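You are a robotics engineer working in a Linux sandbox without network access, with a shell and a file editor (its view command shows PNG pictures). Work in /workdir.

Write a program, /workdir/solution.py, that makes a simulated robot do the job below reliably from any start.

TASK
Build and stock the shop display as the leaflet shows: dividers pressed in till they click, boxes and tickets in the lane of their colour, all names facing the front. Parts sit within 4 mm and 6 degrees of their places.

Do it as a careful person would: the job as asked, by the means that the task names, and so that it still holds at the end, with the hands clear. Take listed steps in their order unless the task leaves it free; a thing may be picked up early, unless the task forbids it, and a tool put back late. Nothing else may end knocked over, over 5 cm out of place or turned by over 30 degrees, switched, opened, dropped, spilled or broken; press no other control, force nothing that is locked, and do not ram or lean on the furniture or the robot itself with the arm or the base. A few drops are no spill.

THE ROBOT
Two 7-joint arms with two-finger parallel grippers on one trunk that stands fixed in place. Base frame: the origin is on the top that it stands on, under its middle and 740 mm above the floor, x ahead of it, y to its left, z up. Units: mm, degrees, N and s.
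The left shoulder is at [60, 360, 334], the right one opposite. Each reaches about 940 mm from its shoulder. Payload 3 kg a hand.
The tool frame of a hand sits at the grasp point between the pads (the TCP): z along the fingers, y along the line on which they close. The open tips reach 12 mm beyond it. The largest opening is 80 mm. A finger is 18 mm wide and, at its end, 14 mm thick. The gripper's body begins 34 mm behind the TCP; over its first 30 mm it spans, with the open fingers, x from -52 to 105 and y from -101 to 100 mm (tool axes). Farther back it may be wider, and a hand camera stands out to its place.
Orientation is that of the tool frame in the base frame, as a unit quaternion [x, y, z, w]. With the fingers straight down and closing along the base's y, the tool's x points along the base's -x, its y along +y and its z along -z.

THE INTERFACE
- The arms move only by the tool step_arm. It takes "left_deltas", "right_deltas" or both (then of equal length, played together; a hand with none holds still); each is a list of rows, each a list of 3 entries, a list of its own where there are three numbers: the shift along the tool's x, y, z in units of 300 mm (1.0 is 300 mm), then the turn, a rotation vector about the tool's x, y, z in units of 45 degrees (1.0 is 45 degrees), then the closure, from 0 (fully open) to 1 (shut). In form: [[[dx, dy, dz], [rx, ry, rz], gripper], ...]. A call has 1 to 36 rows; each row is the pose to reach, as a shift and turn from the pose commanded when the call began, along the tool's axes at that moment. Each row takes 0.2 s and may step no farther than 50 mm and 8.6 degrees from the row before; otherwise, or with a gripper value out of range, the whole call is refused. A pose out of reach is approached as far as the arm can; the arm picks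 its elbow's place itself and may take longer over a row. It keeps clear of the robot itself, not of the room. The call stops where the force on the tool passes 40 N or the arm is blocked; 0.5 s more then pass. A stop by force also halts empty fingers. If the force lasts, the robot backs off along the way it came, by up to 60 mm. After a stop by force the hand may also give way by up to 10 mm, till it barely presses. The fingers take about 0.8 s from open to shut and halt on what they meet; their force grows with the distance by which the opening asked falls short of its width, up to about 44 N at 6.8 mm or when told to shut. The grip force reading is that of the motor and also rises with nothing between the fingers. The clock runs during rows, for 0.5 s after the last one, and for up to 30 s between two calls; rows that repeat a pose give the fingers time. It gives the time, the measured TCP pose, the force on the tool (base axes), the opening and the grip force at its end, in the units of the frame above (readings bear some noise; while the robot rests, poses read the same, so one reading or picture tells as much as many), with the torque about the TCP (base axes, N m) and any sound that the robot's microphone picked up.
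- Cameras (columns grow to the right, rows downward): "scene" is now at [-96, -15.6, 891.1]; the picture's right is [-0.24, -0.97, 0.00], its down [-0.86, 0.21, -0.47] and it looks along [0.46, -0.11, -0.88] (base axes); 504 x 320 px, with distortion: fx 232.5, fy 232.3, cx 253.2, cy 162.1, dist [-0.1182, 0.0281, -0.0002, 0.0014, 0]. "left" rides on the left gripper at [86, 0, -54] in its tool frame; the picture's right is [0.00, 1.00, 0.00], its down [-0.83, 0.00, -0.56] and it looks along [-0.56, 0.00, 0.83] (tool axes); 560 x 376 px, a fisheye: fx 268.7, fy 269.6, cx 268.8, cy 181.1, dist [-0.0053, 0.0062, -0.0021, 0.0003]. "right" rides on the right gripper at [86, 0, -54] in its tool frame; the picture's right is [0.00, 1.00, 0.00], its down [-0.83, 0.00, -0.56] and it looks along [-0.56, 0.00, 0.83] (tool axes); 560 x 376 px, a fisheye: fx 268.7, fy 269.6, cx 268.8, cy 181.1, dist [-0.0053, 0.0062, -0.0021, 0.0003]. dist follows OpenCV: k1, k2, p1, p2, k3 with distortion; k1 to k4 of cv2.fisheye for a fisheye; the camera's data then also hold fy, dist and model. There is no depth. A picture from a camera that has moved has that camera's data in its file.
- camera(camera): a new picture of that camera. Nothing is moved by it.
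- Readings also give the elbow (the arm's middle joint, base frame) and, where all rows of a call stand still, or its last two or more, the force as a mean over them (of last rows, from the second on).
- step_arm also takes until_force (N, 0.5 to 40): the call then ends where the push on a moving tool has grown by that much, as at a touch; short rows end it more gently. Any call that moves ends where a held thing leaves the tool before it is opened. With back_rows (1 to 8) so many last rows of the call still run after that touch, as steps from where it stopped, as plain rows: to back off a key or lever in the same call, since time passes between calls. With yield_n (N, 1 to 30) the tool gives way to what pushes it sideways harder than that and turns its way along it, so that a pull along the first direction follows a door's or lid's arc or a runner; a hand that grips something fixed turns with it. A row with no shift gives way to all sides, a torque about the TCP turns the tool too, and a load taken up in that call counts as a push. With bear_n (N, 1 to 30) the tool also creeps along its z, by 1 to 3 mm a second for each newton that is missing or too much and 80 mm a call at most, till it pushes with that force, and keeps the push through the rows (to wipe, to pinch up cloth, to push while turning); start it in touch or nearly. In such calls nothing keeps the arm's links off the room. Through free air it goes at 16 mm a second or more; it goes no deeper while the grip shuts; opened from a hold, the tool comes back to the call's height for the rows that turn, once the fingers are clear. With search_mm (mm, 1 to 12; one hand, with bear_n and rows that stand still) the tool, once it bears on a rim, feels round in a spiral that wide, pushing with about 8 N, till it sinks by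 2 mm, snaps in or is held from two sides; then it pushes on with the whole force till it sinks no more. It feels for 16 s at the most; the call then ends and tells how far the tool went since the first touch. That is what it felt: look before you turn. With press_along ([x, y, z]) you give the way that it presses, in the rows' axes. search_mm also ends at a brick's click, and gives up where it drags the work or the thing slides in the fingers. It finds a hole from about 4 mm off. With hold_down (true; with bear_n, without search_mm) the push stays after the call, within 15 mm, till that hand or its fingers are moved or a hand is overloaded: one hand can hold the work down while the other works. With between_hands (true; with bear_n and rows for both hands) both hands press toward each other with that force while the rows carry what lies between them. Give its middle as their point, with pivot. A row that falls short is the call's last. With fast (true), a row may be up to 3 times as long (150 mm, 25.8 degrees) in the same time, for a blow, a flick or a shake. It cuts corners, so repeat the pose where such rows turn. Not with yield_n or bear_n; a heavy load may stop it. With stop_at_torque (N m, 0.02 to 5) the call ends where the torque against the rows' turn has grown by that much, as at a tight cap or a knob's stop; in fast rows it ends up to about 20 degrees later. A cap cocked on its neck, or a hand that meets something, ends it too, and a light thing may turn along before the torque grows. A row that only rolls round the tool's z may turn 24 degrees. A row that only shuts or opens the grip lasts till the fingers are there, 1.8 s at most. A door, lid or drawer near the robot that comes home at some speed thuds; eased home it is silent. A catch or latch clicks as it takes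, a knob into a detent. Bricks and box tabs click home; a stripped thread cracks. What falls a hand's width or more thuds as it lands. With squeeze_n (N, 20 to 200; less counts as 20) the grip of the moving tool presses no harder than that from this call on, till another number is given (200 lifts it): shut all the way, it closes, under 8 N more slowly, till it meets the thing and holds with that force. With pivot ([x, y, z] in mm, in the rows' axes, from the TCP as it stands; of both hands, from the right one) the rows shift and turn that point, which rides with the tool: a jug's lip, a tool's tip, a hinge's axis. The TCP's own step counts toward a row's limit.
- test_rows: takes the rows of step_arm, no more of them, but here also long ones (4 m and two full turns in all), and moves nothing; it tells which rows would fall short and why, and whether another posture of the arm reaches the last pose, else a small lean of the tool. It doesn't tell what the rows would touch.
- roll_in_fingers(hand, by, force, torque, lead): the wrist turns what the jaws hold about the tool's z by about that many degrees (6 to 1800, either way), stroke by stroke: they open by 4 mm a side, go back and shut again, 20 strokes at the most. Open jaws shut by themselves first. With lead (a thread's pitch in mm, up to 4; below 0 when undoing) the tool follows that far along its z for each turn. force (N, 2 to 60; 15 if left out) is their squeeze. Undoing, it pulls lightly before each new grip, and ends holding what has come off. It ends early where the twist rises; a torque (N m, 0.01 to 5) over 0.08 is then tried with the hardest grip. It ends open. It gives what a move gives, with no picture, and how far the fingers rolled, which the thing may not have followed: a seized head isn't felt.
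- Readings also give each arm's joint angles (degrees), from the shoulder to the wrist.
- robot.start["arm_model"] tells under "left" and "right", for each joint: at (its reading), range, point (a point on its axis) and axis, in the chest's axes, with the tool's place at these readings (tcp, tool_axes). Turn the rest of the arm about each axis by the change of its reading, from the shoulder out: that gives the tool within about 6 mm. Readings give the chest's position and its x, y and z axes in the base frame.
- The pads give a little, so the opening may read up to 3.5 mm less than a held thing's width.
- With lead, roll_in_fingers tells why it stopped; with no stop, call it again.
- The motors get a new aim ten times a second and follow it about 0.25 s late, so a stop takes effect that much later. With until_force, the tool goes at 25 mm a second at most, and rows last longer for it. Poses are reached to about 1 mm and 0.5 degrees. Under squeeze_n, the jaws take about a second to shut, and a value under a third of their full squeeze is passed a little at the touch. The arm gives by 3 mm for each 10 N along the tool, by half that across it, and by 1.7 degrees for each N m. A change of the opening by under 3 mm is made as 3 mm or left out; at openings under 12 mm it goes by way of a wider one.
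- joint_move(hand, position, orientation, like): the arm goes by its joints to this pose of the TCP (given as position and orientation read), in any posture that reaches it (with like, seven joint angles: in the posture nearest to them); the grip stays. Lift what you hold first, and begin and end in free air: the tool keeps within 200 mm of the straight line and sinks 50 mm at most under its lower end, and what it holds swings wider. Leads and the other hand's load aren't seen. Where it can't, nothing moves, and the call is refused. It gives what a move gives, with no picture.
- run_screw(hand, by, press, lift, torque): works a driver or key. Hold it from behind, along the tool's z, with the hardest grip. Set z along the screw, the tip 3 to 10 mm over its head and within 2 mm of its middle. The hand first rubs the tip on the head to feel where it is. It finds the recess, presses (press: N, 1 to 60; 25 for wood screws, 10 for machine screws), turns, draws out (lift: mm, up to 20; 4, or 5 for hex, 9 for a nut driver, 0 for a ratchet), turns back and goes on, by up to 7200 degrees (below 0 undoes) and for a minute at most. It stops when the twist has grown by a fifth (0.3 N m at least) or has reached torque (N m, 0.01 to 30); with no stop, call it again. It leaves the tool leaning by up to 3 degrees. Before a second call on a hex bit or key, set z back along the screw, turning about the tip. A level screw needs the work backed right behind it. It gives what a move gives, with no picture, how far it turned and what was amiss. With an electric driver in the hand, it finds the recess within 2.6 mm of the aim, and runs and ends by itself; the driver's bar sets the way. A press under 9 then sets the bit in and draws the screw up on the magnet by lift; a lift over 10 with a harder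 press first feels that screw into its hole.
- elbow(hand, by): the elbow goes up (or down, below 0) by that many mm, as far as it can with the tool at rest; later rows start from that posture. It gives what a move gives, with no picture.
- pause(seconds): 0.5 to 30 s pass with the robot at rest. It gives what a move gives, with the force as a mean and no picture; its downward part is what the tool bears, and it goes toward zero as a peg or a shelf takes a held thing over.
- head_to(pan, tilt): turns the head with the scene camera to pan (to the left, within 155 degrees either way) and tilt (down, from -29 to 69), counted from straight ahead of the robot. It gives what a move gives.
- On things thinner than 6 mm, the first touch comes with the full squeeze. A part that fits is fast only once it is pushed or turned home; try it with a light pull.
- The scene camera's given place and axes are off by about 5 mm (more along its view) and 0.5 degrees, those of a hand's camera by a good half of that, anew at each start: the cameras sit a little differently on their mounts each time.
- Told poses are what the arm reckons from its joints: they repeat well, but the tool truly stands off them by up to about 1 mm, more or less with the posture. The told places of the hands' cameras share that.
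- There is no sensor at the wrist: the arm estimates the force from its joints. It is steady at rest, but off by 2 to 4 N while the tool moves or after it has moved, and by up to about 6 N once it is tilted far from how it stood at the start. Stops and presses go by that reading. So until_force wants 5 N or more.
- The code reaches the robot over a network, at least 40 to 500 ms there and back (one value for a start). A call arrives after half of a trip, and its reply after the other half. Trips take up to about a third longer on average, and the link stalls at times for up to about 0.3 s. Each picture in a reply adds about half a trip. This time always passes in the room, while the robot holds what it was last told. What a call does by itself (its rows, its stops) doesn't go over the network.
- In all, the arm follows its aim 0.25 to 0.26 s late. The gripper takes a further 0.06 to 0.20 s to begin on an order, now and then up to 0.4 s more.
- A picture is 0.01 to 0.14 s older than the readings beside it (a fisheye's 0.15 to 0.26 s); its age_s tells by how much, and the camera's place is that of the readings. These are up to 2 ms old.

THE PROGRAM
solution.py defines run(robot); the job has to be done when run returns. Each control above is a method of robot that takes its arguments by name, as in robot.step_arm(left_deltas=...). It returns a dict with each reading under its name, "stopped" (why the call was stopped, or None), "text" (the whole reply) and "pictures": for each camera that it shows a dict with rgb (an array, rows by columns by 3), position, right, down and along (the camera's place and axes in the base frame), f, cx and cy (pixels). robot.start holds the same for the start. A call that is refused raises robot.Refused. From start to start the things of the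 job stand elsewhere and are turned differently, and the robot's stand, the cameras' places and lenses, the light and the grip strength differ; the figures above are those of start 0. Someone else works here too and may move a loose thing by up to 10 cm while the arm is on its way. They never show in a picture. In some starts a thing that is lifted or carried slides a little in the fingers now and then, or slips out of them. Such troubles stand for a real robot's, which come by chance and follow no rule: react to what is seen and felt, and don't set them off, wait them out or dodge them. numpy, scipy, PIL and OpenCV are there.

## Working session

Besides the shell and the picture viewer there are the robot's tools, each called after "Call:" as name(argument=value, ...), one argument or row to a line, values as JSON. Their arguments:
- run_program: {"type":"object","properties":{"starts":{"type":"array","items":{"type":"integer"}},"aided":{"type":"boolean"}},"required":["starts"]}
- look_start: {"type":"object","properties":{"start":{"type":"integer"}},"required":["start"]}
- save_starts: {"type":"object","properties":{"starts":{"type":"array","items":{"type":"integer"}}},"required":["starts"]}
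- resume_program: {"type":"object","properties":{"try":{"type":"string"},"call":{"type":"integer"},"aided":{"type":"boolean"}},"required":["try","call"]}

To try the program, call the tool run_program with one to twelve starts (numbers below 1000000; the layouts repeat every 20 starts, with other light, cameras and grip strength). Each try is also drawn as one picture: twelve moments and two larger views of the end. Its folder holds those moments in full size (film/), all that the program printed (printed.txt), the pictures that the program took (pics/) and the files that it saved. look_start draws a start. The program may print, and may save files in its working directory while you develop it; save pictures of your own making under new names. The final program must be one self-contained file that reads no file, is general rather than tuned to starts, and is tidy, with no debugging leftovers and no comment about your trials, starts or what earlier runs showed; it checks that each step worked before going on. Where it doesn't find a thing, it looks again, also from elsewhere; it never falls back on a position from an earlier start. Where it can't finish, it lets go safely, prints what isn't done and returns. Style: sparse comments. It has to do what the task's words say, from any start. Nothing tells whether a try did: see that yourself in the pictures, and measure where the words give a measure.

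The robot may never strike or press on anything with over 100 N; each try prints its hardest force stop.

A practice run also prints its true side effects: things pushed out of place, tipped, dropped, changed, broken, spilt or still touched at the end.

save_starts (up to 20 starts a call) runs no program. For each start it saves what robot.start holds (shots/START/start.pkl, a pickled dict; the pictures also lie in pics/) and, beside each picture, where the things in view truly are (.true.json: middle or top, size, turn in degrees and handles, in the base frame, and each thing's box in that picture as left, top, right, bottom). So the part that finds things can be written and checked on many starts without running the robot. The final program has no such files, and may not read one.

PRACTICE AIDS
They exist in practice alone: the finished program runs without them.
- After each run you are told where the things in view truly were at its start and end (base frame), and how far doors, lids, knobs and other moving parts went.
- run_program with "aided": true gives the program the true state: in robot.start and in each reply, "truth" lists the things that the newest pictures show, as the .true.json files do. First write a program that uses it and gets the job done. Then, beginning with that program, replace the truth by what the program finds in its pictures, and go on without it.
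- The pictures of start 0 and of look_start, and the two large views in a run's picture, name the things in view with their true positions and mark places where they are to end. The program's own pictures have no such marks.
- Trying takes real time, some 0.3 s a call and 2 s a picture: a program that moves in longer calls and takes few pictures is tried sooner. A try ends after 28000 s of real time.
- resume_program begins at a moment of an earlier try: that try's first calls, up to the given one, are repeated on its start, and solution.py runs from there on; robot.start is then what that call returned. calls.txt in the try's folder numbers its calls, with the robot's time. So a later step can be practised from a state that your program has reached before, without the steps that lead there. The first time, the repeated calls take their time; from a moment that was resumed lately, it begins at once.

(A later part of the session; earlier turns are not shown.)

```bash
cd /workdir && wc -l src/*.py && cat src/e_job.py
```

```text
  241 src/a_geometry.py
  469 src/b_vision.py
  165 src/c_arm.py
  308 src/d_plan.py
  531 src/e_job.py
   97 src/zz_dev.py
 1811 total


# ---------------------------------------------------------------- the job

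KIT = ([('panel', 'panel', 1)] + [('box', c, 2) for c in LANES] + [('ticket', c, 1) for c in LANES]
       + [('divider', 'divider', 4), ('rail', 'rail', 1)])
# The leaflet's stages. Each step is a kind of part, its colour, and its place on the base.
STAGES = [[('divider', 'divider', (0, y, 9)) for y in SLOTS],
          [('rail', 'rail', (-42, 0, 9))],
          [('box', c, (-23, y, 21)) for c, y in reversed(LANES.items())],
          [('box', c, (20.3, y, 44.5)) for c, y in reversed(LANES.items())],
          [('panel', 'panel', (42, 0, 9))],
          [('ticket', c, (-45.7, LANES[c], 13)) for c in ('orange', 'teal', 'purple')]]
# Where to look for the kit, from the base: target, heading, pitch and distance of the camera.
SURVEY = {'left': [((20, 240), -130, 55, 290), ((20, 260), -200, 60, 280), ((10, 300), 0, 80, 260),
                   ((10, 190), 20, 70, 260)],
          'right': [((-40, -200), 0, 85, 290), ((0, -320), 0, 75, 300), ((60, -270), 120, 65, 330),
                    ((70, -200), 0, 90, 290)]}
# Parts are aimed toward a chamfer or wall to slide on; a divider lands front first, so its catch takes the push.
BIAS = {'rail': pose(0.7 * X), 'panel': pose(-0.7 * X), 'ticket': pose(1.6 * X, rot(-5.5 * Y)), 'box': np.eye(4),
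        'divider': pose(R=rot(-0.9 * Y))}
SIDEWAYS = [(0, 0), (0, 0.9), (0, -0.9), (0, 1.8), (0, -1.8), (1, 0.4), (1, -0.4), (-1, 0.4), (-1, -0.4),
            (0, 2.7), (0, -2.7), (1, 1.3), (1, -1.3), (-1, 1.3), (-1, -1.3)]
NUDGES = {'rail': SIDEWAYS, 'panel': SIDEWAYS, 'divider': SIDEWAYS[:9],
          'box': [(0, 0), (0, 2), (0, -2)],
          'ticket': [(0, 0), (0.8, 0), (-0.8, 0), (0, 1.5), (0, -1.5), (1.6, 0), (-1.6, 0)]}
STAND_NUDGES = {'ticket': [(x, 0) for x in (0, 1.2, -1.2, 2.4, -2.4)], 'divider': [(0, 0), (0, 1.5), (0, -1.5)],
                'panel': [(0, 0), (1.5, 0), (-1.5, 0)], 'box': [(0, 0)], 'rail': [(0, 0)]}
SQUEEZE = {'box': 20, 'ticket': 20}
SHORT = {'divider': 4.5, 'rail': 6, 'panel': 6, 'box': 10, 'ticket': 2.5}
LONG = ('rail', 'panel')


class Job:
    def __init__(self, robot):
        self.robot = robot
        self.left, self.right = self.arms = [Arm(robot, 'left'), Arm(robot, 'right')]
        self.bench = Bench(self.arms)
        self.planner = Planner(self.bench, self.arms)
        self.active, self.done = None, []

    # Getting about

    def follow(self, arm, goal):
        for path in self.bench.paths(arm, arm.aim, goal, max(arm.opening, arm.asked), arm.load, arm.hold):
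            if arm.manages(path[1:-3] + [goal]):
                return arm.play(arm.through(path))
        raise Blocked(f'no free way for the {arm.name} hand')

    def swing(self, arm, goal):
        if np.linalg.norm(arm.aim - goal) > 1:
            if arm.aim[2, 3] < 275:
                self.follow(arm, arm.above(arm.aim))
            arm.swing(goal)

    def engage(self, arm, goal=None):
        """One arm works at a time. It turns toward a far goal by its joints: straight moves let the elbow sag."""
        if self.active not in (None, arm):
            self.swing(self.active, self.active.home)
        self.active = arm
        if goal is not None and not arm.load:
            turn = arm.bearing(arm.above(goal)) - arm.bearing(arm.above(arm.aim))
            if arm.sag > 25 or abs(turn) > 30 or arm.bearing(arm.aim) > 120:
                self.swing(arm, arm.above(goal))

    def travel(self, arm, goal):
        self.engage(arm, goal)
        self.follow(arm, goal)

    def look(self, arm):
        view = arm.look()
        if arm.wood is not None:
            self.bench.note_bare(view)
        return view

    def tour(self, arm, wishes):
        """Takes those of the wished views that the arm can get to."""
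        views = []
        for wish in wishes:
            goal = self.bench.vantage(arm, *wish)
            if goal is not None:
                with suppress(Blocked):
                    self.travel(arm, goal)
                    views.append(self.look(arm))
        return views

    # Finding things

    def find_base(self):
        for arm in self.arms:
            arm.move(at_height(arm.aim, 320))
            arm.swing(arm.aloft(20 * arm.side))
        for pan, tilt in ((None, None), (0, 62), (25, 55), (-25, 55)):
            if pan is not None:
                self.robot.head_to(pan=pan, tilt=tilt)
            T = spot_base(View(self.robot.camera(camera='scene')['pictures']['scene']))
            if T is not None:
                return self.bench.lay_out(T)
        raise Trouble('the base is not in sight')

    def calibrate(self, arm):
        """Finds the base and the error of the camera's mount together, from three sides."""
        bench = self.bench
        for turn in (0, 20, -20):
            target = bench.base.pose[:3, 3] + 25 * Z
            views = self.tour(arm, [(target, turn - arm.side * yaw, down, 200)
                                    for yaw, down in ((0, 85), (90, 55), (180, 65))])
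            arm.mount_error = np.eye(4)
            base = fit(bench.base, views[:1], [], [9, 9, 0.01, 0.01, 0.01, 4], 3)
            for searches in (2, 0):
                base = fit(base, views, [], [3, 3, 0.5, 0.1, 0.1, 0.7], searches, arm)
            note('calibrate', arm.name, base.pose[:3, 3], base.quality, arm.mount_error[:3, 3])
            if len(views) == 3 and base.quality > 0.6:
                arm.base = base.pose
                bench.lay_out(base.pose)
                ring = carry(base.pose, grid(np.arange(-90, 91, 10), [-125, -115, 115, 125], [0]))
                arm.wood = np.median(np.concatenate(
                    [sample(v.hue, v.project(ring[v.shows(ring, [base])])) for v in views]), 0)[:2]
                for view in views:
                    bench.note_bare(view)
                return views
        raise Trouble('the base cannot be made out')

    def take_stock(self, views, lo, hi, kinds=GRIPS):
        """Checks the known parts against the views, and looks between lo and hi for those that are missing."""
        bench = self.bench
        for thing in [t for t in bench.things if not t.placed]:
            if ((thing.middle > lo) & (thing.middle < hi))[:2].all() and self.is_gone(thing, views):
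                note('gone', str(thing))
                bench.things.remove(thing)
        for kind, colour, count in KIT:
            missing = count - sum((t.kind, t.colour) == (kind, colour) for t in bench.things)
            if missing and kind in kinds:
                bench.things += detect(kind, colour, views, bench.others(), bench.fixed + bench.furniture[:1],
                                       lo, hi, missing)
        for thing in bench.things:
            if thing.kind in PRINT and not thing.placed and thing.plain < 0.25:
                thing.plain = read_print(thing, views, bench.others(thing))
            bench.note_holder(thing)
        note('stock', [(str(t), t.middle.round(), round(heading(t.pose)), round(t.quality, 2), round(t.plain, 2)) for t in bench.things if not t.placed and ((t.middle > lo) & (t.middle < hi))[:2].all()])

    def is_gone(self, thing, views):
        seen = fit(thing, views, self.bench.others(thing), looseness(thing) / 2)
        return seen.seen > 30 and seen.quality < 0.3

    def survey(self, arm, views, kinds):
        centre = self.bench.base.pose
        wishes = [(carry(centre, (*at, 20)), *how) for at, *how in SURVEY[arm.name]]
        views = views + self.tour(arm, wishes)
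        corners = carry(centre, grid([-170, 210], [-110 * arm.side, 470 * arm.side], [0]))
        self.take_stock(views, corners.min(0), corners.max(0), kinds)

    def nearer_arm(self, point):
        return self.left if point[1] > self.bench.base.middle[1] + 90 else self.right

    def study(self, thing, arm=None):
        """Close views of a thing's two faces."""
        across = thing.pose[:3, 1 if thing.kind != 'divider' or not thing.upright else 0]
        yaw = np.degrees(np.arctan2(-across[0], across[1]))
        return self.tour(arm or self.nearer_arm(thing.middle),
                         [(thing.middle, yaw + turn, down, 170) for turn, down in ((15, 55), (165, 55), (-60, 70))])

    def find_front(self, thing):
        views, others = self.study(thing), self.bench.others(thing)
        seen = settle(thing, views, others)
        if seen.quality > 0.4:
            if thing.kind in PRINT:
                seen.plain = read_print(seen, views, others)
            note('front', str(thing), thing.plain, seen.plain, rotvec(seen.pose @ inv(thing.pose)), truth(seen))
            thing.pose, thing.shape = seen.pose, seen.shape
        thing.plain = 1.0

    def look_around(self, point, distance=240):
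        """Takes stock near a point, from three sides."""
        arm = self.nearer_arm(point)
        target = np.r_[point[:2], 30]
        middle = arm.split(pose(target, DOWN))
        views = self.tour(arm, [(target, middle[1] - middle[2] + turn, down, distance)
                                for turn, down in ((-110, 65), (0, 75), (110, 65))])
        if views:
            self.take_stock(views, target - 170, target + 170)
        return views

    def get_ready(self):
        self.find_base()
        self.bench.barred = [Thing('unseen', self.bench.base.pose)]
        for arm, kinds in ((self.left, ('box', 'ticket')), (self.right, GRIPS)):
            self.survey(arm, self.calibrate(arm)[:1], kinds)
        self.bench.barred = []

    def find(self, kind, colour):
        for attempt in range(5):
            found = self.bench.loose(kind, colour)
            for thing in found:
                if thing.plain < 0.25:
                    self.find_front(thing)
            if found:
                return found
            side = 1 if kind in ('box', 'ticket') else -1
            self.look_around(carry(self.bench.base.pose, [(-50, 230 * side, 0), (60, 250 * side, 0), (60, 0, 0),
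                                                          (0, -220 * side, 0), (-60, 0, 0)][attempt]), 220)
        raise Trouble('it is nowhere to be seen')

    # Handling

    def workable(self, move):
        """Whether there is a way for the move that the arm can follow."""
        arm, grip = move.arm, move.grip
        start, end = (T @ grip.pose for T in (move.start, move.target))
        high, lifted = arm.outward(raised(start, 55)), shifted(start, 22 * Z)
        self.engage(arm, high)
        if not arm.manages([high, start]):
            return False
        hover = end if move.handed else shifted(end, Z * HOVER[move.thing.kind])
        paths = self.bench.paths(arm, lifted, hover, grip.width, move.thing, grip.pose)
        return any(arm.manages([high, lifted, *path[1:-3], hover, end, arm.outward(raised(end, 55))])
                   for path in islice(paths, 3))

    def next_plan(self, things, goal):
        things = sorted(things, key=lambda t: (not t.upright, np.linalg.norm(t.middle - goal[:3, 3])))
        for plan in self.planner.plans(things, goal):
            if all(self.workable(move) for move in reversed(plan)):
                return plan[:1 + plan[0].handed]
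        raise Trouble('no hand can get at it')

    def pick(self, move):
        arm, thing, grip, bench = move.arm, move.thing, move.grip, self.bench
        arm.asked = move.opening
        for _ in range(3):
            tool = thing.pose @ grip.pose
            depth = max(thing.heights[1] - tool[2, 3], 0)
            self.travel(arm, arm.outward(raised(tool, depth + 38)))
            views = [self.look(arm)]
            seen = fit(thing, views, bench.others(thing), looseness(thing) / 2)
            note('pick', str(thing), arm.name, grip.pose[:3, 3], rotvec(tool @ inv(pose(R=DOWN))).round(), 'moved', seen.middle - thing.middle, rotvec(seen.pose @ inv(thing.pose)), round(seen.quality, 2), round(seen.seen), truth(seen))
            if seen.quality < 0.45:
                seen = fit(thing, views + self.study(thing, arm), bench.others(thing), looseness(thing), 2)
                if seen.quality < 0.45:
                    bench.things.remove(thing)
                    raise Trouble(f'the {thing} is not where it was')
                self.travel(arm, arm.outward(raised(seen.pose @ grip.pose, depth + 38)))
            shift = np.linalg.norm(seen.middle - thing.middle)
            thing.pose = seen.pose
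            bench.note_holder(thing)
            if shift < 4:
                break
        for other in bench.others(thing, bench.base):
            if not other.placed and other.distance(thing.middle) < 150 and self.is_gone(other, views):
                bench.things.remove(other)
                raise Trouble(f'the {other} is not where it was')
        arm.move(raised(thing.pose @ grip.pose, depth + 18))
        self.grasp(move)
        arm.origin = thing.pose

    def grasp(self, move):
        arm, thing, grip = move.arm, move.thing, move.grip
        tool = backed(thing.pose @ grip.pose, -grip.sink)
        for _ in range(2):
            arm.move(tool, until_force=9, touching=True)
            if np.linalg.norm((arm.tool - tool)[:3, 3]) < 2.5:
                break
        else:
            raise Trouble(f'the fingers met something beside the {thing}')
        arm.grip(0, squeeze_n=SQUEEZE.get(thing.kind, 200))
        note('grasp', str(thing), arm.name, grip.width, arm.opening, arm.force, truth(thing))
        if not max(grip.width - 4.5, 1.5) < arm.opening < grip.width + 3:
            arm.grip(move.opening)
            raise Trouble(f'the fingers missed the {thing}')
        # The pads square the part up and centre it.
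        off = inv(thing.pose @ grip.pose) @ arm.tool
        arm.hold = grip.pose @ pose(off[:3, 3] * (1, 0, 1), rot(Y * rotvec(off)[1]))
        arm.load, arm.width, arm.origin, arm.heard = thing, arm.opening, None, ''
        thing.shape, thing.handled = SHAPES[thing.kind], True

    def bring(self, arm, T):
        """Lifts the load and carries it to T."""
        arm.move(shifted(arm.aim, Z * 22), step=10)
        self.travel(arm, T @ arm.hold)
        if not arm.holds():
            raise Trouble(f'the {arm.load} slipped out')
        arm.load.pose = arm.tool @ inv(arm.hold)

    def hand_over(self, giving, taking):
        giver, taker, thing, bench = giving.arm, taking.arm, giving.thing, self.bench
        self.bring(giver, giving.target)
        bench.barred = [Thing('hand', giver.tool, shape=hand(round(giver.opening)))]
        self.active, taker.asked = taker, taking.opening
        try:
            self.travel(taker, backed(thing.pose @ taking.grip.pose, 55))
            seen = fit(thing, [self.look(taker)], bench.others(thing) + bench.barred,
                       twists_about(thing.shape.middle, np.eye(3), [1.5] * 6))
            note('pass', str(thing), taker.name, taking.grip.pose[:3, 3], seen.middle - thing.middle, rotvec(seen.pose @ inv(thing.pose)), round(seen.quality, 2), round(seen.seen), truth(seen), truth(thing))
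            if seen.quality > 0.5:
                thing.pose = seen.pose
            taker.move(backed(thing.pose @ taking.grip.pose, 35))
            self.grasp(taking)
        finally:
            spare, self.active = (giver, taker) if taker.load else (taker, giver)
            bench.barred, spare.load = [], None
            spare.grip(min(spare.opening + 14, 80))
            away = backed(spare.aim, 70)
            spare.move(away, spare.outward(at_height(away, max(away[2, 3], 280))), step=20, touching=True)
            spare.swing(spare.home)

    def check_hold(self, arm, view):
        """Measures again how the load sits in the fingers. Small changes can be told only on a long one."""
        if not arm.holds():
            raise Trouble(f'the {arm.load} slipped out')
        load, others = arm.load, self.bench.others(arm.load)
        load.pose = arm.tool @ inv(arm.hold)
        note('held', str(load), truth(load))
        freedom = twists_about(arm.hold[:3, 3], arm.hold[:3, :3], [1.5, 0.3, 1.2, 0.3, 2, 0.3])
        seen = fit(load, [view], others, freedom)
        slid = max((fit(load.at(shifted(load.pose, Z * z)), [view], others, 2 * freedom) for z in (10, 0, -8, -16)),
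                   key=lambda t: t.evidence)
        note('hold', str(load), *[((t.middle - load.middle).round(1).tolist(), rotvec(t.pose @ inv(load.pose)).round().tolist(), round(t.quality, 2), round(t.evidence)) for t in (seen, slid)])
        if slid.quality > 0.5 and slid.evidence > 1.3 * seen.evidence + 5:
            seen = slid
        if seen.quality > 0.5 and (load.kind in LONG or np.linalg.norm(seen.middle - load.middle) > 4):
            load.pose, arm.hold = seen.pose, inv(seen.pose) @ arm.tool

    def sight(self, arm, view, target):
        """The target, corrected by where this view shows the base."""
        bench = self.bench
        base = fit(bench.base.at(arm.base), [view], bench.things, [0.7, 0.7, 0.5, 0.1, 0.1, 0.2], 0)
        note('base', base.pose[:3, 3] - arm.base[:3, 3], rotvec(base.pose), round(base.quality, 2), round(base.seen))
        return base.pose @ inv(bench.base.pose) @ target

    def put(self, arm, target, final):
        kind = arm.load.kind
        self.bring(arm, shifted(target, Z * HOVER[kind]))
        for nudge in NUDGES[kind] if final else STAND_NUDGES[kind]:
            view = self.look(arm)
            self.check_hold(arm, view)
            seat = self.sight(arm, view, target) @ BIAS[kind] if final else target
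            if self.lower(arm, seat @ pose((*nudge, 0)), final):
                break
            arm.move(shifted(arm.aim, Z * (target[2, 3] + HOVER[kind] - (arm.aim @ inv(arm.hold))[2, 3])), step=12)
        else:
            raise Trouble(f'the {arm.load} does not go in')
        clicked = not final or kind != 'divider' or self.press(arm, 22)
        self.let_go(arm, seat)
        if not clicked:
            self.press_divider(arm, seat)
        if final and kind == 'ticket':
            self.straighten(arm, seat @ inv(BIAS[kind]))

    def lower(self, arm, seat, final):
        """Feels the load down; True if it gets to its seat."""
        kind, tool = arm.load.kind, seat @ arm.hold
        hanging = kind == 'ticket' and final
        if hanging:
            ahead = shifted(tool, -4 * seat[:3, 0])
            arm.move(shifted(ahead, Z * HOVER[kind]))
            arm.move(shifted(ahead, Z * 9), until_force=8)
        arm.move(shifted(tool, Z * (9 if hanging else 18 if kind == 'ticket' else HOVER[kind])), touching=hanging)
        for _ in range(4):
            before = arm.tool[2, 3]
            touched = arm.move(shifted(tool, -Z * (0 if hanging else 5)), step=1.2 if kind == 'ticket' else 35,
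                               until_force=6 if kind == 'ticket' else 7, touching=True)
            short = arm.tool[2, 3] - tool[2, 3]
            note('lower', kind, touched, round(short, 1), arm.force, arm.heard)
            if short < SHORT[kind]:
                return True
            if before - arm.tool[2, 3] < 3:
                break
        return False

    def press(self, arm, force):
        """Pushes down harder and harder until something clicks."""
        for _ in range(14):
            if 'snap' in arm.heard or 'click' in arm.heard or arm.force[2] > force:
                break
            arm.move(shifted(arm.aim, -Z * (2 if arm.force[2] < 26 else 1)), touching=True)
            note('press', arm.tool[2, 3], arm.force, arm.heard)
        return 'snap' in arm.heard or 'click' in arm.heard

    def press_divider(self, arm, seat):
        """Presses on the middle of the divider's top edge with the shut fingertips."""
        R = arm.aim[:3, :3]
        tip = max((R @ (x, 0, 12) for x in (-9, 9)), key=lambda p: p @ seat[:3, :3] @ (0.34, 0, -1))
        arm.grip(0)
        for x in (0, -8, 8):
            tool = pose(carry(seat, (x, 0, 55 + 0.34 * x)) - tip, R)
            arm.move(shifted(tool, 25 * Z))
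            arm.move(shifted(tool, -3 * Z), until_force=7)
            clicked = self.press(arm, 34)
            arm.move(arm.outward(shifted(tool, 45 * Z)), step=15)
            if clicked:
                return
        raise Trouble('the divider does not click')

    def straighten(self, arm, seat):
        """Tips a ticket that has dropped into its pocket back against the rail, with the shut fingertips."""
        R, back = seat[:3, :3] @ arm.hold[:3, :3], seat[:3, 0]
        tip = max((R @ (x, 0, 12) for x in (-9, 9)), key=lambda p: p @ back)
        tool = pose(carry(seat, (-0.8, 0, 26)) - tip, R)
        ahead = shifted(tool, -9 * back)
        arm.move(shifted(ahead, 25 * Z))
        arm.grip(0)
        arm.move(ahead, step=10)
        arm.move(tool, ahead, shifted(ahead, 40 * Z), step=4, touching=True)

    def let_go(self, arm, rest=None):
        if arm.force[2] > 4:
            arm.move(shifted(arm.aim, Z * min(arm.force[2] / 3.3 - 0.5, 8)), touching=True)
        arm.load.pose = arm.tool @ inv(arm.hold) if rest is None else rest
        arm.grip(max(arm.width + 10, 14))
        arm.load = None
        arm.move(raised(arm.aim, 25), arm.outward(raised(arm.aim, 55)), step=15, touching=True)

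    def slide(self, arm, target):
        """Slides the panel along its holder, upright; where a notch catches, it tries a little to one side."""
        start = arm.load.pose
        way = (target - start)[:3, 3] * (1, 1, 0)
        end, foot = shifted(arm.aim, way), carry(start, 7 * Z)
        origin = twist(np.r_[1.5 * Z, rotvec(pose(R=self.bench.base.pose[:3, :3]) @ inv(start))], foot) @ arm.aim
        for side, yaw in ((0, 0), (2, 0), (-2, 0), (0, 1), (0, -1), (4, 0), (-4, 0), (1.5, 1.5), (-1.5, -1.5), (0, 0)):
            line = shifted(origin, side * start[:3, 0]) @ pose(R=rot(origin[2, :3] * yaw))
            done = (arm.tool - line)[:3, 3] @ unit(way)
            arm.move(shifted(line, unit(way) * max(done - 5, 0)), touching=True)
            if not arm.move(shifted(line, way), until_force=9, touching=True):
                arm.move(end, touching=True)
                return self.let_go(arm)
            note('slide caught', side, arm.tool[:3, 3])
        self.let_go(arm)
        raise Trouble('the panel does not slide')

    def confirm(self, thing, goal, views):
        """Checks that a part sits at its goal; before saying no, it looks more closely."""
        for closely in (False, True):
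            views = views + self.study(thing) if closely else views
            expected = thing.at(goal)
            seen = fit(expected, views, self.bench.others(thing), looseness(expected) / 2, 1 + closely)
            off, skew = seen.middle - expected.middle, rotvec(seen.pose @ inv(goal))
            note('confirm', str(thing), off, skew, round(seen.quality, 2), round(seen.seen), truth(seen), truth(thing.at(goal)))
            if seen.quality > 0.35 and np.linalg.norm(off) < 3 and np.linalg.norm(skew) < 5:
                thing.pose = goal
                return
        thing.placed = False
        thing.pose = seen.pose
        if seen.quality < 0.35:
            self.bench.things.remove(thing)
        raise Trouble(f'the {thing} does not sit right')

    def advance(self, plan, kind, goal):
        """Carries out a plan; True if that puts a part in its place."""
        arm, thing = plan[-1].arm, plan[-1].thing
        self.pick(plan[0])
        if thing.kind != kind:
            self.slide(arm, plan[0].target)
            return False
        if len(plan) > 1:
            self.hand_over(*plan)
        self.put(arm, plan[-1].target, plan[-1].final)
        if plan[-1].final:
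            self.confirm(thing, goal, [self.look(arm)])
            thing.placed = True
        else:
            thing.plain = 0.0
        return plan[-1].final

    def complete(self, stage):
        """Does the steps of a stage. One that gives trouble waits till the others have made room."""
        failures, tries, doubts = Counter(), Counter(), {step: Counter() for step in stage}
        while steps := [step for step in stage if step not in self.done]:
            step = min(steps, key=lambda s: failures[s] + 2 * all(not t.upright for t in self.bench.loose(*s[:2])))
            kind, colour, place = step
            goal, plan, self.planner.doubts = self.bench.base.pose @ pose(place), [], doubts[step]
            tries[step] += 1
            if failures[step] >= 7 or tries[step] > 14:
                raise Trouble(f'too many attempts with the {Thing(kind, None, colour)} failed')
            note('STEP', step, tries[step])
            try:
                plan = self.next_plan(self.find(kind, colour), goal)
                if self.advance(plan, kind, goal):
                    self.done.append(step)
            except Trouble as trouble:
                note('TROUBLE', trouble)
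                print(f'Trouble with the {Thing(kind, None, colour)}: {trouble}.')
                failures[step] += 1 if plan else 2
                for move in plan:
                    doubts[step][move.arm, move.grip] += 1 if isinstance(trouble, Blocked) else 0.5
                with suppress(Trouble):
                    self.empty_hand()
                suspects = [move.thing for move in plan] + self.bench.loose(kind, colour) + [self.bench.base]
                with suppress(Trouble):
                    self.look_around(suspects[0].middle)

    def empty_hand(self):
        """Sets down what is still held, back in its place or on a bare spot, and lifts the hand."""
        arm, thing = self.active, self.active.load
        arm.play([arm.aim], touching=True)
        if thing and arm.holds() and arm.origin is not None:
            with suppress(Trouble):
                self.put(arm, arm.origin, False)
        if arm.load and arm.holds():
            self.set_down(arm)
        if arm.load:
            thing.pose, arm.load = arm.tool @ inv(arm.hold), None
            self.bench.things.remove(thing)
        arm.move(arm.outward(raised(arm.aim, 50)), step=15, touching=True)

    def set_down(self, arm):
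        thing, bench = arm.load, self.bench
        lean = laid_flat(thing.at(arm.tool @ inv(arm.hold) if arm.origin is None else arm.origin))
        stance = np.eye(4) if arm.origin is None else at_height(pose(R=lean.pose[:3, :3]), lean.pose[2, 3] - BOARD)
        for spot in (spot for margin in (35, 12) for spot in bench.spots(thing, arm.tool[:3, 3], margin)):
            tool = spot @ stance @ arm.hold
            if arm.reaches(tool) and bench.hand_room(thing, tool, round(arm.width) + 10) > 0:
                with suppress(Trouble):
                    self.bring(arm, shifted(spot @ stance, 40 * Z))
                break
        if arm.holds():
            arm.move(at_height(arm.aim, 12), until_force=7, touching=True)
            self.let_go(arm)


def run(robot):
    job = Job(robot)
    try:
        job.get_ready()
        for stage in STAGES:
            job.complete(stage)
        print('The display is built and stocked.')
    except Trouble as trouble:
        left = [str(Thing(step[0], None, step[1])) for stage in STAGES for step in stage if step not in job.done]
        print(f'Stopped: {trouble}. Not done: {", ".join(left)}.')
    if job.active:
        with suppress(Trouble):
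            job.swing(job.active, job.active.home)
```

```bash
cd /workdir && cat src/d_plan.py
```

```text
# ---------------------------------------------------------------- planning

class Grip:
    """A way to hold a part: the tool's pose in the part's frame, and the width between the pads.

    The part is let go `drop` above its seat; the fingers go `sink` deeper than planned, down to the table.
    """

    def __init__(self, point, closing, approach, width, cost, drop=0.0, sink=0.0):
        self.pose = pose(point, np.c_[np.cross(closing, approach), closing, approach])
        self.width, self.cost, self.drop, self.sink = width, cost, drop, sink


def grips(axis, width, points, tilts, cost=0.0, lead=0.0, back=0.0):
    """Grips that close along an axis, best first. A lead toward the camera brings a long part's end into view."""
    return [Grip(point + lead * np.cross(flip * axis, -Z) + back * rot(axis * tilt) @ Z, flip * axis,
                 rot(axis * tilt) @ -Z, width, cost + 0.5 * i + 0.3 * j)
            for i, point in enumerate(points) for j, tilt in enumerate(tilts) for flip in (1, -1)]


def pinches(axis, width, points, approach):
    """Grips across the edges of a flat part; the points lie in the face that it rests on."""
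    return [Grip(point - 14 * approach, flip * axis, approach, width, ROUGH + 0.3 * i, sink=2.3)
            for i, point in enumerate(np.array(points, float)) for flip in (1, -1)]


def body_room(shape, grip):
    body = Shape(hand(0).prisms[:len(BODY)])
    return body.distance(carry(inv(grip.pose), shape.at)).min()


@lru_cache(None)
def hands_room(first, second):
    """The room between two hands that share a part, as they come, shut and go."""
    return min(hand(a.width + gap).distance(carry(inv(a.pose) @ backed(b.pose, back), hand(b.width + gap).at)).min()
               for a, b in ((first, second), (second, first)) for gap, back in ((0, 0), (16, 0), (16, 25), (16, 50)))


# A grip that costs this much only serves to bring a part to where it can be taken better.
ROUGH = 6
TILTS = (0, 15, -15, 30, -30, 45, -45, 60, -60)
ROUND = (90, -90, 68, -68, 112, -112, 45, -45, 135, -135, 158, -158)
RAIL_POINTS = (54, -54, 68, -68, 42, -42, 14, -14, 0)
GRIPS = {
    'divider': (grips(Y, 4, [(24, 0, 53)], (30, 20, 40, 10, 50, 0, -15, -30))
                + grips(Y, 4, [(-27, 0, 30), (-27, 0, 10)], ROUND, ROUGH)
                + [g for s in (1, -1) for x, width in ((-27, 48), (-10, 54), (-50.5, 25))
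                   for g in pinches(Z, width, [(x, 2 * s, width / 2)], s * Y)]),
    'rail': (grips(X, 4, [(0, 0, 36.5)], TILTS[:5], lead=9) + grips(X, 4, [(0, 0, 33)], TILTS[:7], 2)
             + grips(X, 4, [(0, 54, 33), (0, -54, 33), (0, 75, 33), (0, -75, 33)], TILTS[:7], ROUGH)
             + pinches(Z, 34, [(2, y, 17) for y in RAIL_POINTS], X)
             + pinches(rot(19.3 * Y) @ Z, 36, [(-7.6, y, 18.4) for y in RAIL_POINTS], rot(19.3 * Y) @ -X)),
    'panel': grips(X, 4, [(0, 0, 145)], TILTS[:5], lead=10),
    'box': (grips(X, 26, [(0, 0, 63)], TILTS) + grips(Y, 46, [(0, 0, 63)], TILTS, 1.5)
            + [g for axis, width in ((X, 26), (Y, 46))
               for g in grips(axis, width, [(0, 0, 22), (0, 0, 12), (0, 0, 34)], ROUND, ROUGH, back=5)]),
    'ticket': (grips(Y, 40, [(0, 0, 34)], TILTS + (52, -52), ROUGH)
               + grips(Y, 40, [(0, 0, 8)], ROUND, ROUGH + 2, back=7)
               + [g for s in (1, -1) for g in pinches(Y, 40, [(1.5 * s, 0, 11)], s * X)
                  + pinches(Z, 38, [(1.5 * s, 0, 19)], s * X)])}
# In its pocket a ticket leaves room for the fingertips only at its top: it drops the last bit.
GRIPS['ticket'] += [Grip((x, 0, 32) + 12 * rot(Y * tilt) @ Z, flip * Y, rot(Y * tilt) @ -Z, 40, cost - flip, 7.5)
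                    for x, tilt, cost in ((-1.5, -14, 1.5), (-1.5, -20, 1.7), (-1.5, -30, 2), (-3.5, -8, 2.5))
                    for flip in (1, -1)]
GRIPS = {kind: [g for g in some if body_room(SHAPES[kind], g) > 0] for kind, some in GRIPS.items()}
HOVER = {'divider': 50, 'rail': 45, 'panel': 75, 'box': 62, 'ticket': 36}


@dataclass(eq=False)
class Move:
    """One hand's share of a carry: how it holds the thing, from where and to where."""
    arm: Arm
    thing: Thing
    grip: Grip
    opening: float
    cost: float
    start: np.ndarray = None
    target: np.ndarray = None
    final: bool = False
    handed: bool = False


class Bench:
    """What is known about the table."""

    def __init__(self, arms):
        self.base, self.things, self.holders, self.furniture, self.barred = None, [], [], [], []
        self.fixed = [Thing('pole', np.eye(4))] + [
            Thing('column', pose(arm.shoulder * (1, 1, 0), rot(X * 90))) for arm in arms]
        self.cells = grid(np.arange(-160, 161, 4.0), np.arange(-440, 441, 4.0), [0])
        self.bare = np.zeros(len(self.cells))

    def lay_out(self, T):
        self.base, self.furniture = Thing('base', T), [Thing('furniture', T), Thing('board', T)]

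    def others(self, *things):
        return [t for t in [self.base] + self.things if t not in things]

    def loose(self, kind, colour):
        return [t for t in self.things if (t.kind, t.colour) == (kind, colour) and not t.placed]

    def note_bare(self, view):
        uv = view.project(carry(self.base.pose, self.cells))
        self.bare = np.maximum(self.bare, sample(cv2.erode(view.likeness('wood') * view.open, None), uv))

    def note_holder(self, thing):
        """A thin part that is found standing square on the board stands in a holder."""
        kind, base = thing.kind + ' holder', self.base.pose
        skew = (heading(thing.pose) - heading(base) + 90) % 180 - 90
        if kind in SHAPES and thing.upright and thing.pose[2, 3] < BOARD + 4 and abs(skew) < 10:
            if thing.kind == 'ticket':
                thing.pose = twist(np.r_[0, 0, 0, -skew * Z], thing.middle) @ thing.pose
            place = pose(at_height(thing.pose, BOARD)[:3, 3], base[:3, :3])
            known = [h for h in self.holders if np.linalg.norm(h.pose - place) < 30 or h.kind == kind == 'panel holder']
            if not known:
                self.holders.append(Thing(kind, place))
            elif thing.kind != 'panel' and not thing.handled:
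                known[0].pose = place

    def room(self, shape, T, without=()):
        """The distance from a shape at T to everything else, up to 25 mm."""
        points, back = carry(T, shape.at), inv(T)
        room = min(25, points[:, 2].min() + 1)
        for thing in self.fixed + self.furniture + self.barred + self.holders + self.others(*without):
            if thing.shape.distance(carry(inv(thing.pose) @ T, shape.middle)) > shape.radius + 25:
                continue
            for body, at in ((thing.shape, carry(inv(thing.pose), points)),
                             (shape, carry(back @ thing.pose, thing.shape.at))):
                near = at[((at > body.lo - 25) & (at < body.hi + 25)).all(1)]
                if len(near):
                    room = min(room, body.distance(near).min())
        return room

    def hand_room(self, thing, tool, opening):
        """The room for a hand that comes down on the thing."""
        room = 25
        for height in (0, 20, 50, 90):
            room = min(room, self.room(hand(opening), raised(tool, height), [thing]))
            if room < 0:
                break
        return room

    def paths(self, arm, start, goal, opening, load=None, hold=None):
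        """Ways up, across at the lowest safe height, and down. Where it is tight, the hand turns in the open."""
        def room(T):
            free = self.room(hand(round(opening / 4) * 4 + 4), T, [load])
            return min(free, self.room(load.shape, T @ inv(hold), [load])) if load else free

        def clear(poses, margin, ease):
            return all(room(T) > (min(margin, ends) if np.linalg.norm(places - T[:2, 3], axis=1).min() < ease else margin)
                       for A, B in pairwise(poses) for T in arm.line(A, B, 25))

        low, high = sorted((start[2, 3], goal[2, 3]))
        ends, places = min(room(start), room(goal)) - 1.5, np.array([start[:2, 3], goal[:2, 3]])
        over, under = np.arange(high, max(high, 340) + 1, 15), np.arange(low, high - 20, 20)
        open_place = (self.base.middle[0] + 40, places[:, 1].mean(), 0)
        detour = [pose(open_place, T[:3, :3]) for T in (start, goal)]
        for (margin, ease), via, heights in product(((12, 0), (4, 0), (4, 80)), ([], detour), (over, under)):
            for height in heights:
                corners = [at_height(T, height) for T in (start, *via, goal)]
                across = [arm.outward(T) for T in corners[:1] + [
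                    T for A, B in pairwise(corners) for T in arm.line(A, B, 70, 30)]]
                if (clear(across, margin, ease) and clear([start, across[0]], margin, np.inf)
                        and clear([across[-1], goal], margin, np.inf)):
                    yield across[:1] + across + across[-1:] + [goal, goal]
                    break

    def vantage(self, arm, target, yaw, down, distance):
        """A pose from which the hand's camera sees the target, as near to the wished one as can be."""
        changes = grid([0, 20, -20, 45, -45, 90, -90], [0, 10, -10, 20, -20], [0, 40, 80, -30])
        for turn, dip, back in sorted(changes, key=lambda c: np.abs(c) @ (1, 1.5, 0.5)):
            T = aimed(target, yaw + turn, down + dip, distance + back)
            if arm.reaches(T) and arm.stretch(T) > 228 and self.room(hand(80), T) > 15:
                return T
        return None

    def spots(self, thing, near, margin):
        """Bare places on the board for a thing to stand in, nearest first."""
        taken = self.cells[self.bare < 0.5]
        places = [pose((x, y, 0), rot(Z * yaw))
                  for x, y, yaw in grid(range(-100, 101, 25), range(-330, 331, 30), range(0, 360, 30))]
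        for T in sorted(places, key=lambda T: np.linalg.norm(carry(self.base.pose, T[:3, 3]) - near)):
            if not (np.abs(carry(inv(T), taken)[:, :2]) < thing.shape.hi[:2] + margin).all(1).any():
                T = self.base.pose @ T
                if all(self.room(thing.shape, shifted(T, Z * z), [thing]) > 8 for z in (10, 45, 80, 115)):
                    yield T

    def stands(self, thing):
        """Where the thing can stand upright to be taken anew, nearest first."""
        if thing.kind in ('box', 'rail'):
            return self.spots(thing, thing.middle, 12)
        free = [h.pose for h in self.holders if h.kind == thing.kind + ' holder'
                and all(np.linalg.norm((t.pose - h.pose)[:3, 3]) > 15 for t in self.others(thing))]
        return [T @ pose(R=rot(Z * yaw)) for T in sorted(free, key=lambda T: np.linalg.norm(T[:3, 3] - thing.middle))
                for yaw in (0, 180)]


class Planner:
    """A plan is a list of moves. Between two of them the thing changes hands, or stands somewhere for a new grip."""

    def __init__(self, bench, arms):
        self.bench, self.arms = bench, arms
        self.doubts = Counter()

    def effort(self, arm, grip, T):
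        return grip.cost / 2 + self.doubts[arm, grip] + arm.strain(T @ grip.pose)

    def takes(self, arm, thing, grip, start):
        """The move with which the arm can take the thing from the start, if it can."""
        tool = start @ grip.pose
        if abs(tool[2, 1]) < 0.75 and arm.reaches(tool) and arm.reaches(arm.outward(raised(tool, 50))):
            room, opening = max((min(self.bench.hand_room(thing, tool, grip.width + 2 * gap), gap - 2),
                                 grip.width + 2 * gap) for gap in (10, 5))
            if room > 1.5:
                cost = self.effort(arm, grip, start) - 0.5 * room + 3 * abs(tool[2, 1])
                return Move(arm, thing, grip, opening, cost, start=start)
        return None

    def leaves(self, arm, thing, grip, goal, final):
        """The move with which the arm can leave the thing at the goal, if it can."""
        target = shifted(goal, Z * grip.drop * final)
        tool = target @ grip.pose
        fitting = (grip.cost < ROUGH if final else not grip.sink) and self.doubts[arm, grip] < 2
        if fitting and arm.reaches(tool) and arm.reaches(raised(tool, HOVER[thing.kind])):
            room = self.bench.hand_room(thing, tool, grip.width + 10)
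            if room > (0.8 if final else 3):
                cost = self.effort(arm, grip, goal) - 0.4 * min(room, 5)
                return Move(arm, thing, grip, grip.width + 16, cost, target=target, final=final)
        return None

    def beginnings(self, thing, start, rough):
        moves = (self.takes(arm, thing, grip, start) for arm in self.arms for grip in GRIPS[thing.kind]
                 if (rough or grip.cost < ROUGH) and self.doubts[arm, grip] < 2)
        return list(filter(None, moves))

    def endings(self, thing, goal, final):
        moves = (self.leaves(arm, thing, grip, goal, final) for arm in self.arms for grip in GRIPS[thing.kind])
        return list(filter(None, moves))

    def direct(self, beginnings, goal, final):
        """Plans in which one hand carries the thing to the goal, best first."""
        pairs = ((a, self.leaves(a.arm, a.thing, a.grip, goal, final)) for a in beginnings)
        moves = [replace(a, target=b.target, final=final, cost=a.cost + b.cost) for a, b in pairs if b]
        return ([move] for move in sorted(moves, key=lambda move: move.cost))

    def passing(self, beginnings, goal, final):
        """Plans in which one hand takes the thing and gives it to the other, best first."""
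        endings = self.endings(beginnings[0].thing, goal, final) if beginnings else []
        pairs = [(a, b) for a, b in product(beginnings, endings)
                 if a.arm is not b.arm and 55 < angle(a.grip.pose[:3, 2], b.grip.pose[:3, 2]) < 125]
        for a, b in sorted(pairs, key=lambda pair: pair[0].cost + pair[1].cost):
            if hands_room(a.grip, b.grip) > 3.5:
                for T in islice(self.meetings(a.thing, {a.arm: a.grip, b.arm: b.grip}), 2):
                    yield [replace(a, target=T, handed=True), replace(b, start=T)]

    def meetings(self, thing, holds):
        """Poses in the air in which both hands can hold the thing, each leaning to its own side."""
        left, right = (holds[arm].pose for arm in self.arms)
        up, across = -unit(left[:3, 2] + right[:3, 2]), unit(right[:3, 2] - left[:3, 2])
        turned = pose(R=np.array([np.cross(across, up), across, up])) @ pose(-(left + right)[:3, 3] / 2)
        middle = self.bench.base.middle[1]
        sides = sorted((190, 0, -190), key=lambda y: abs(middle + y - thing.middle[1]))
        for z, y, yaw in grid([130, 180, 230, 280], sides, [0, 30, -30]):
            T = pose((390, middle + y, z), rot(Z * yaw)) @ turned
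            tools = [(arm, backed(T @ grip.pose, back)) for arm, grip in holds.items() for back in (0, 70)]
            if (all(arm.reaches(tool) and arm.roll(tool) < 130 for arm, tool in tools)
                    and all(self.bench.room(hand(64), tool, [thing]) > 20 for _, tool in tools)
                    and self.bench.room(thing.shape, T, [thing]) > 20):
                yield T

    def routes(self, thing, start, goal, way, stops):
        """Plans that begin in that way and stand the thing down so many times before the goal."""
        beginnings = self.beginnings(thing, start, stops > 0 or way != self.direct)
        if not stops:
            yield from way(beginnings, goal, True)
            return
        for stand in islice(self.bench.stands(thing), 60 if beginnings else 0):
            firsts = list(islice(way(beginnings, stand, False), 2))
            for rest in islice(self.routes(thing, stand, goal, self.direct, stops - 1), 2 if firsts else 0):
                yield from (first + rest for first in firsts)

    def by_sliding(self, thing, *route):
        """Slides of the panel along its holder that make room for such a route, best first."""
        moves = []
        for panel in self.bench.loose('panel', 'panel'):
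            start, beginnings = panel.pose, self.beginnings(panel, panel.pose, False)
            holder = next((h.pose for h in self.bench.holders if h.kind == 'panel holder'), start)
            for shift in (0, 50, -50, 75, -75, 100, -100, 115, 130):
                target = shifted(start, holder[:3, 1] * (shift - (start - holder)[:3, 3] @ holder[:3, 1]))
                if np.linalg.norm(target - start) < 20 or self.bench.room(PANEL, shifted(target, Z * 20), [panel]) < 3:
                    continue
                panel.pose = target
                after = next(self.routes(thing, thing.pose, *route), None)
                panel.pose = start
                for move, in islice(self.direct(beginnings, target, False), 2 if after else 0):
                    moves.append(replace(move, cost=sum(m.cost for m in after) + abs(shift) / 200))
        return ([move] for move in sorted(moves, key=lambda move: move.cost))

    def plans(self, things, goal):
        """Ways to bring one of the things to the goal, the simplest first."""
        kind = things[0].kind
        for way, stops in product((self.direct, self.passing), range(3 if kind == 'ticket' else 2)):
            for thing in things:
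                yield from islice(self.routes(thing, thing.pose, goal, way, stops), 16)
            if kind in ('rail', 'divider'):
                yield from self.by_sliding(things[0], goal, way, stops)
```

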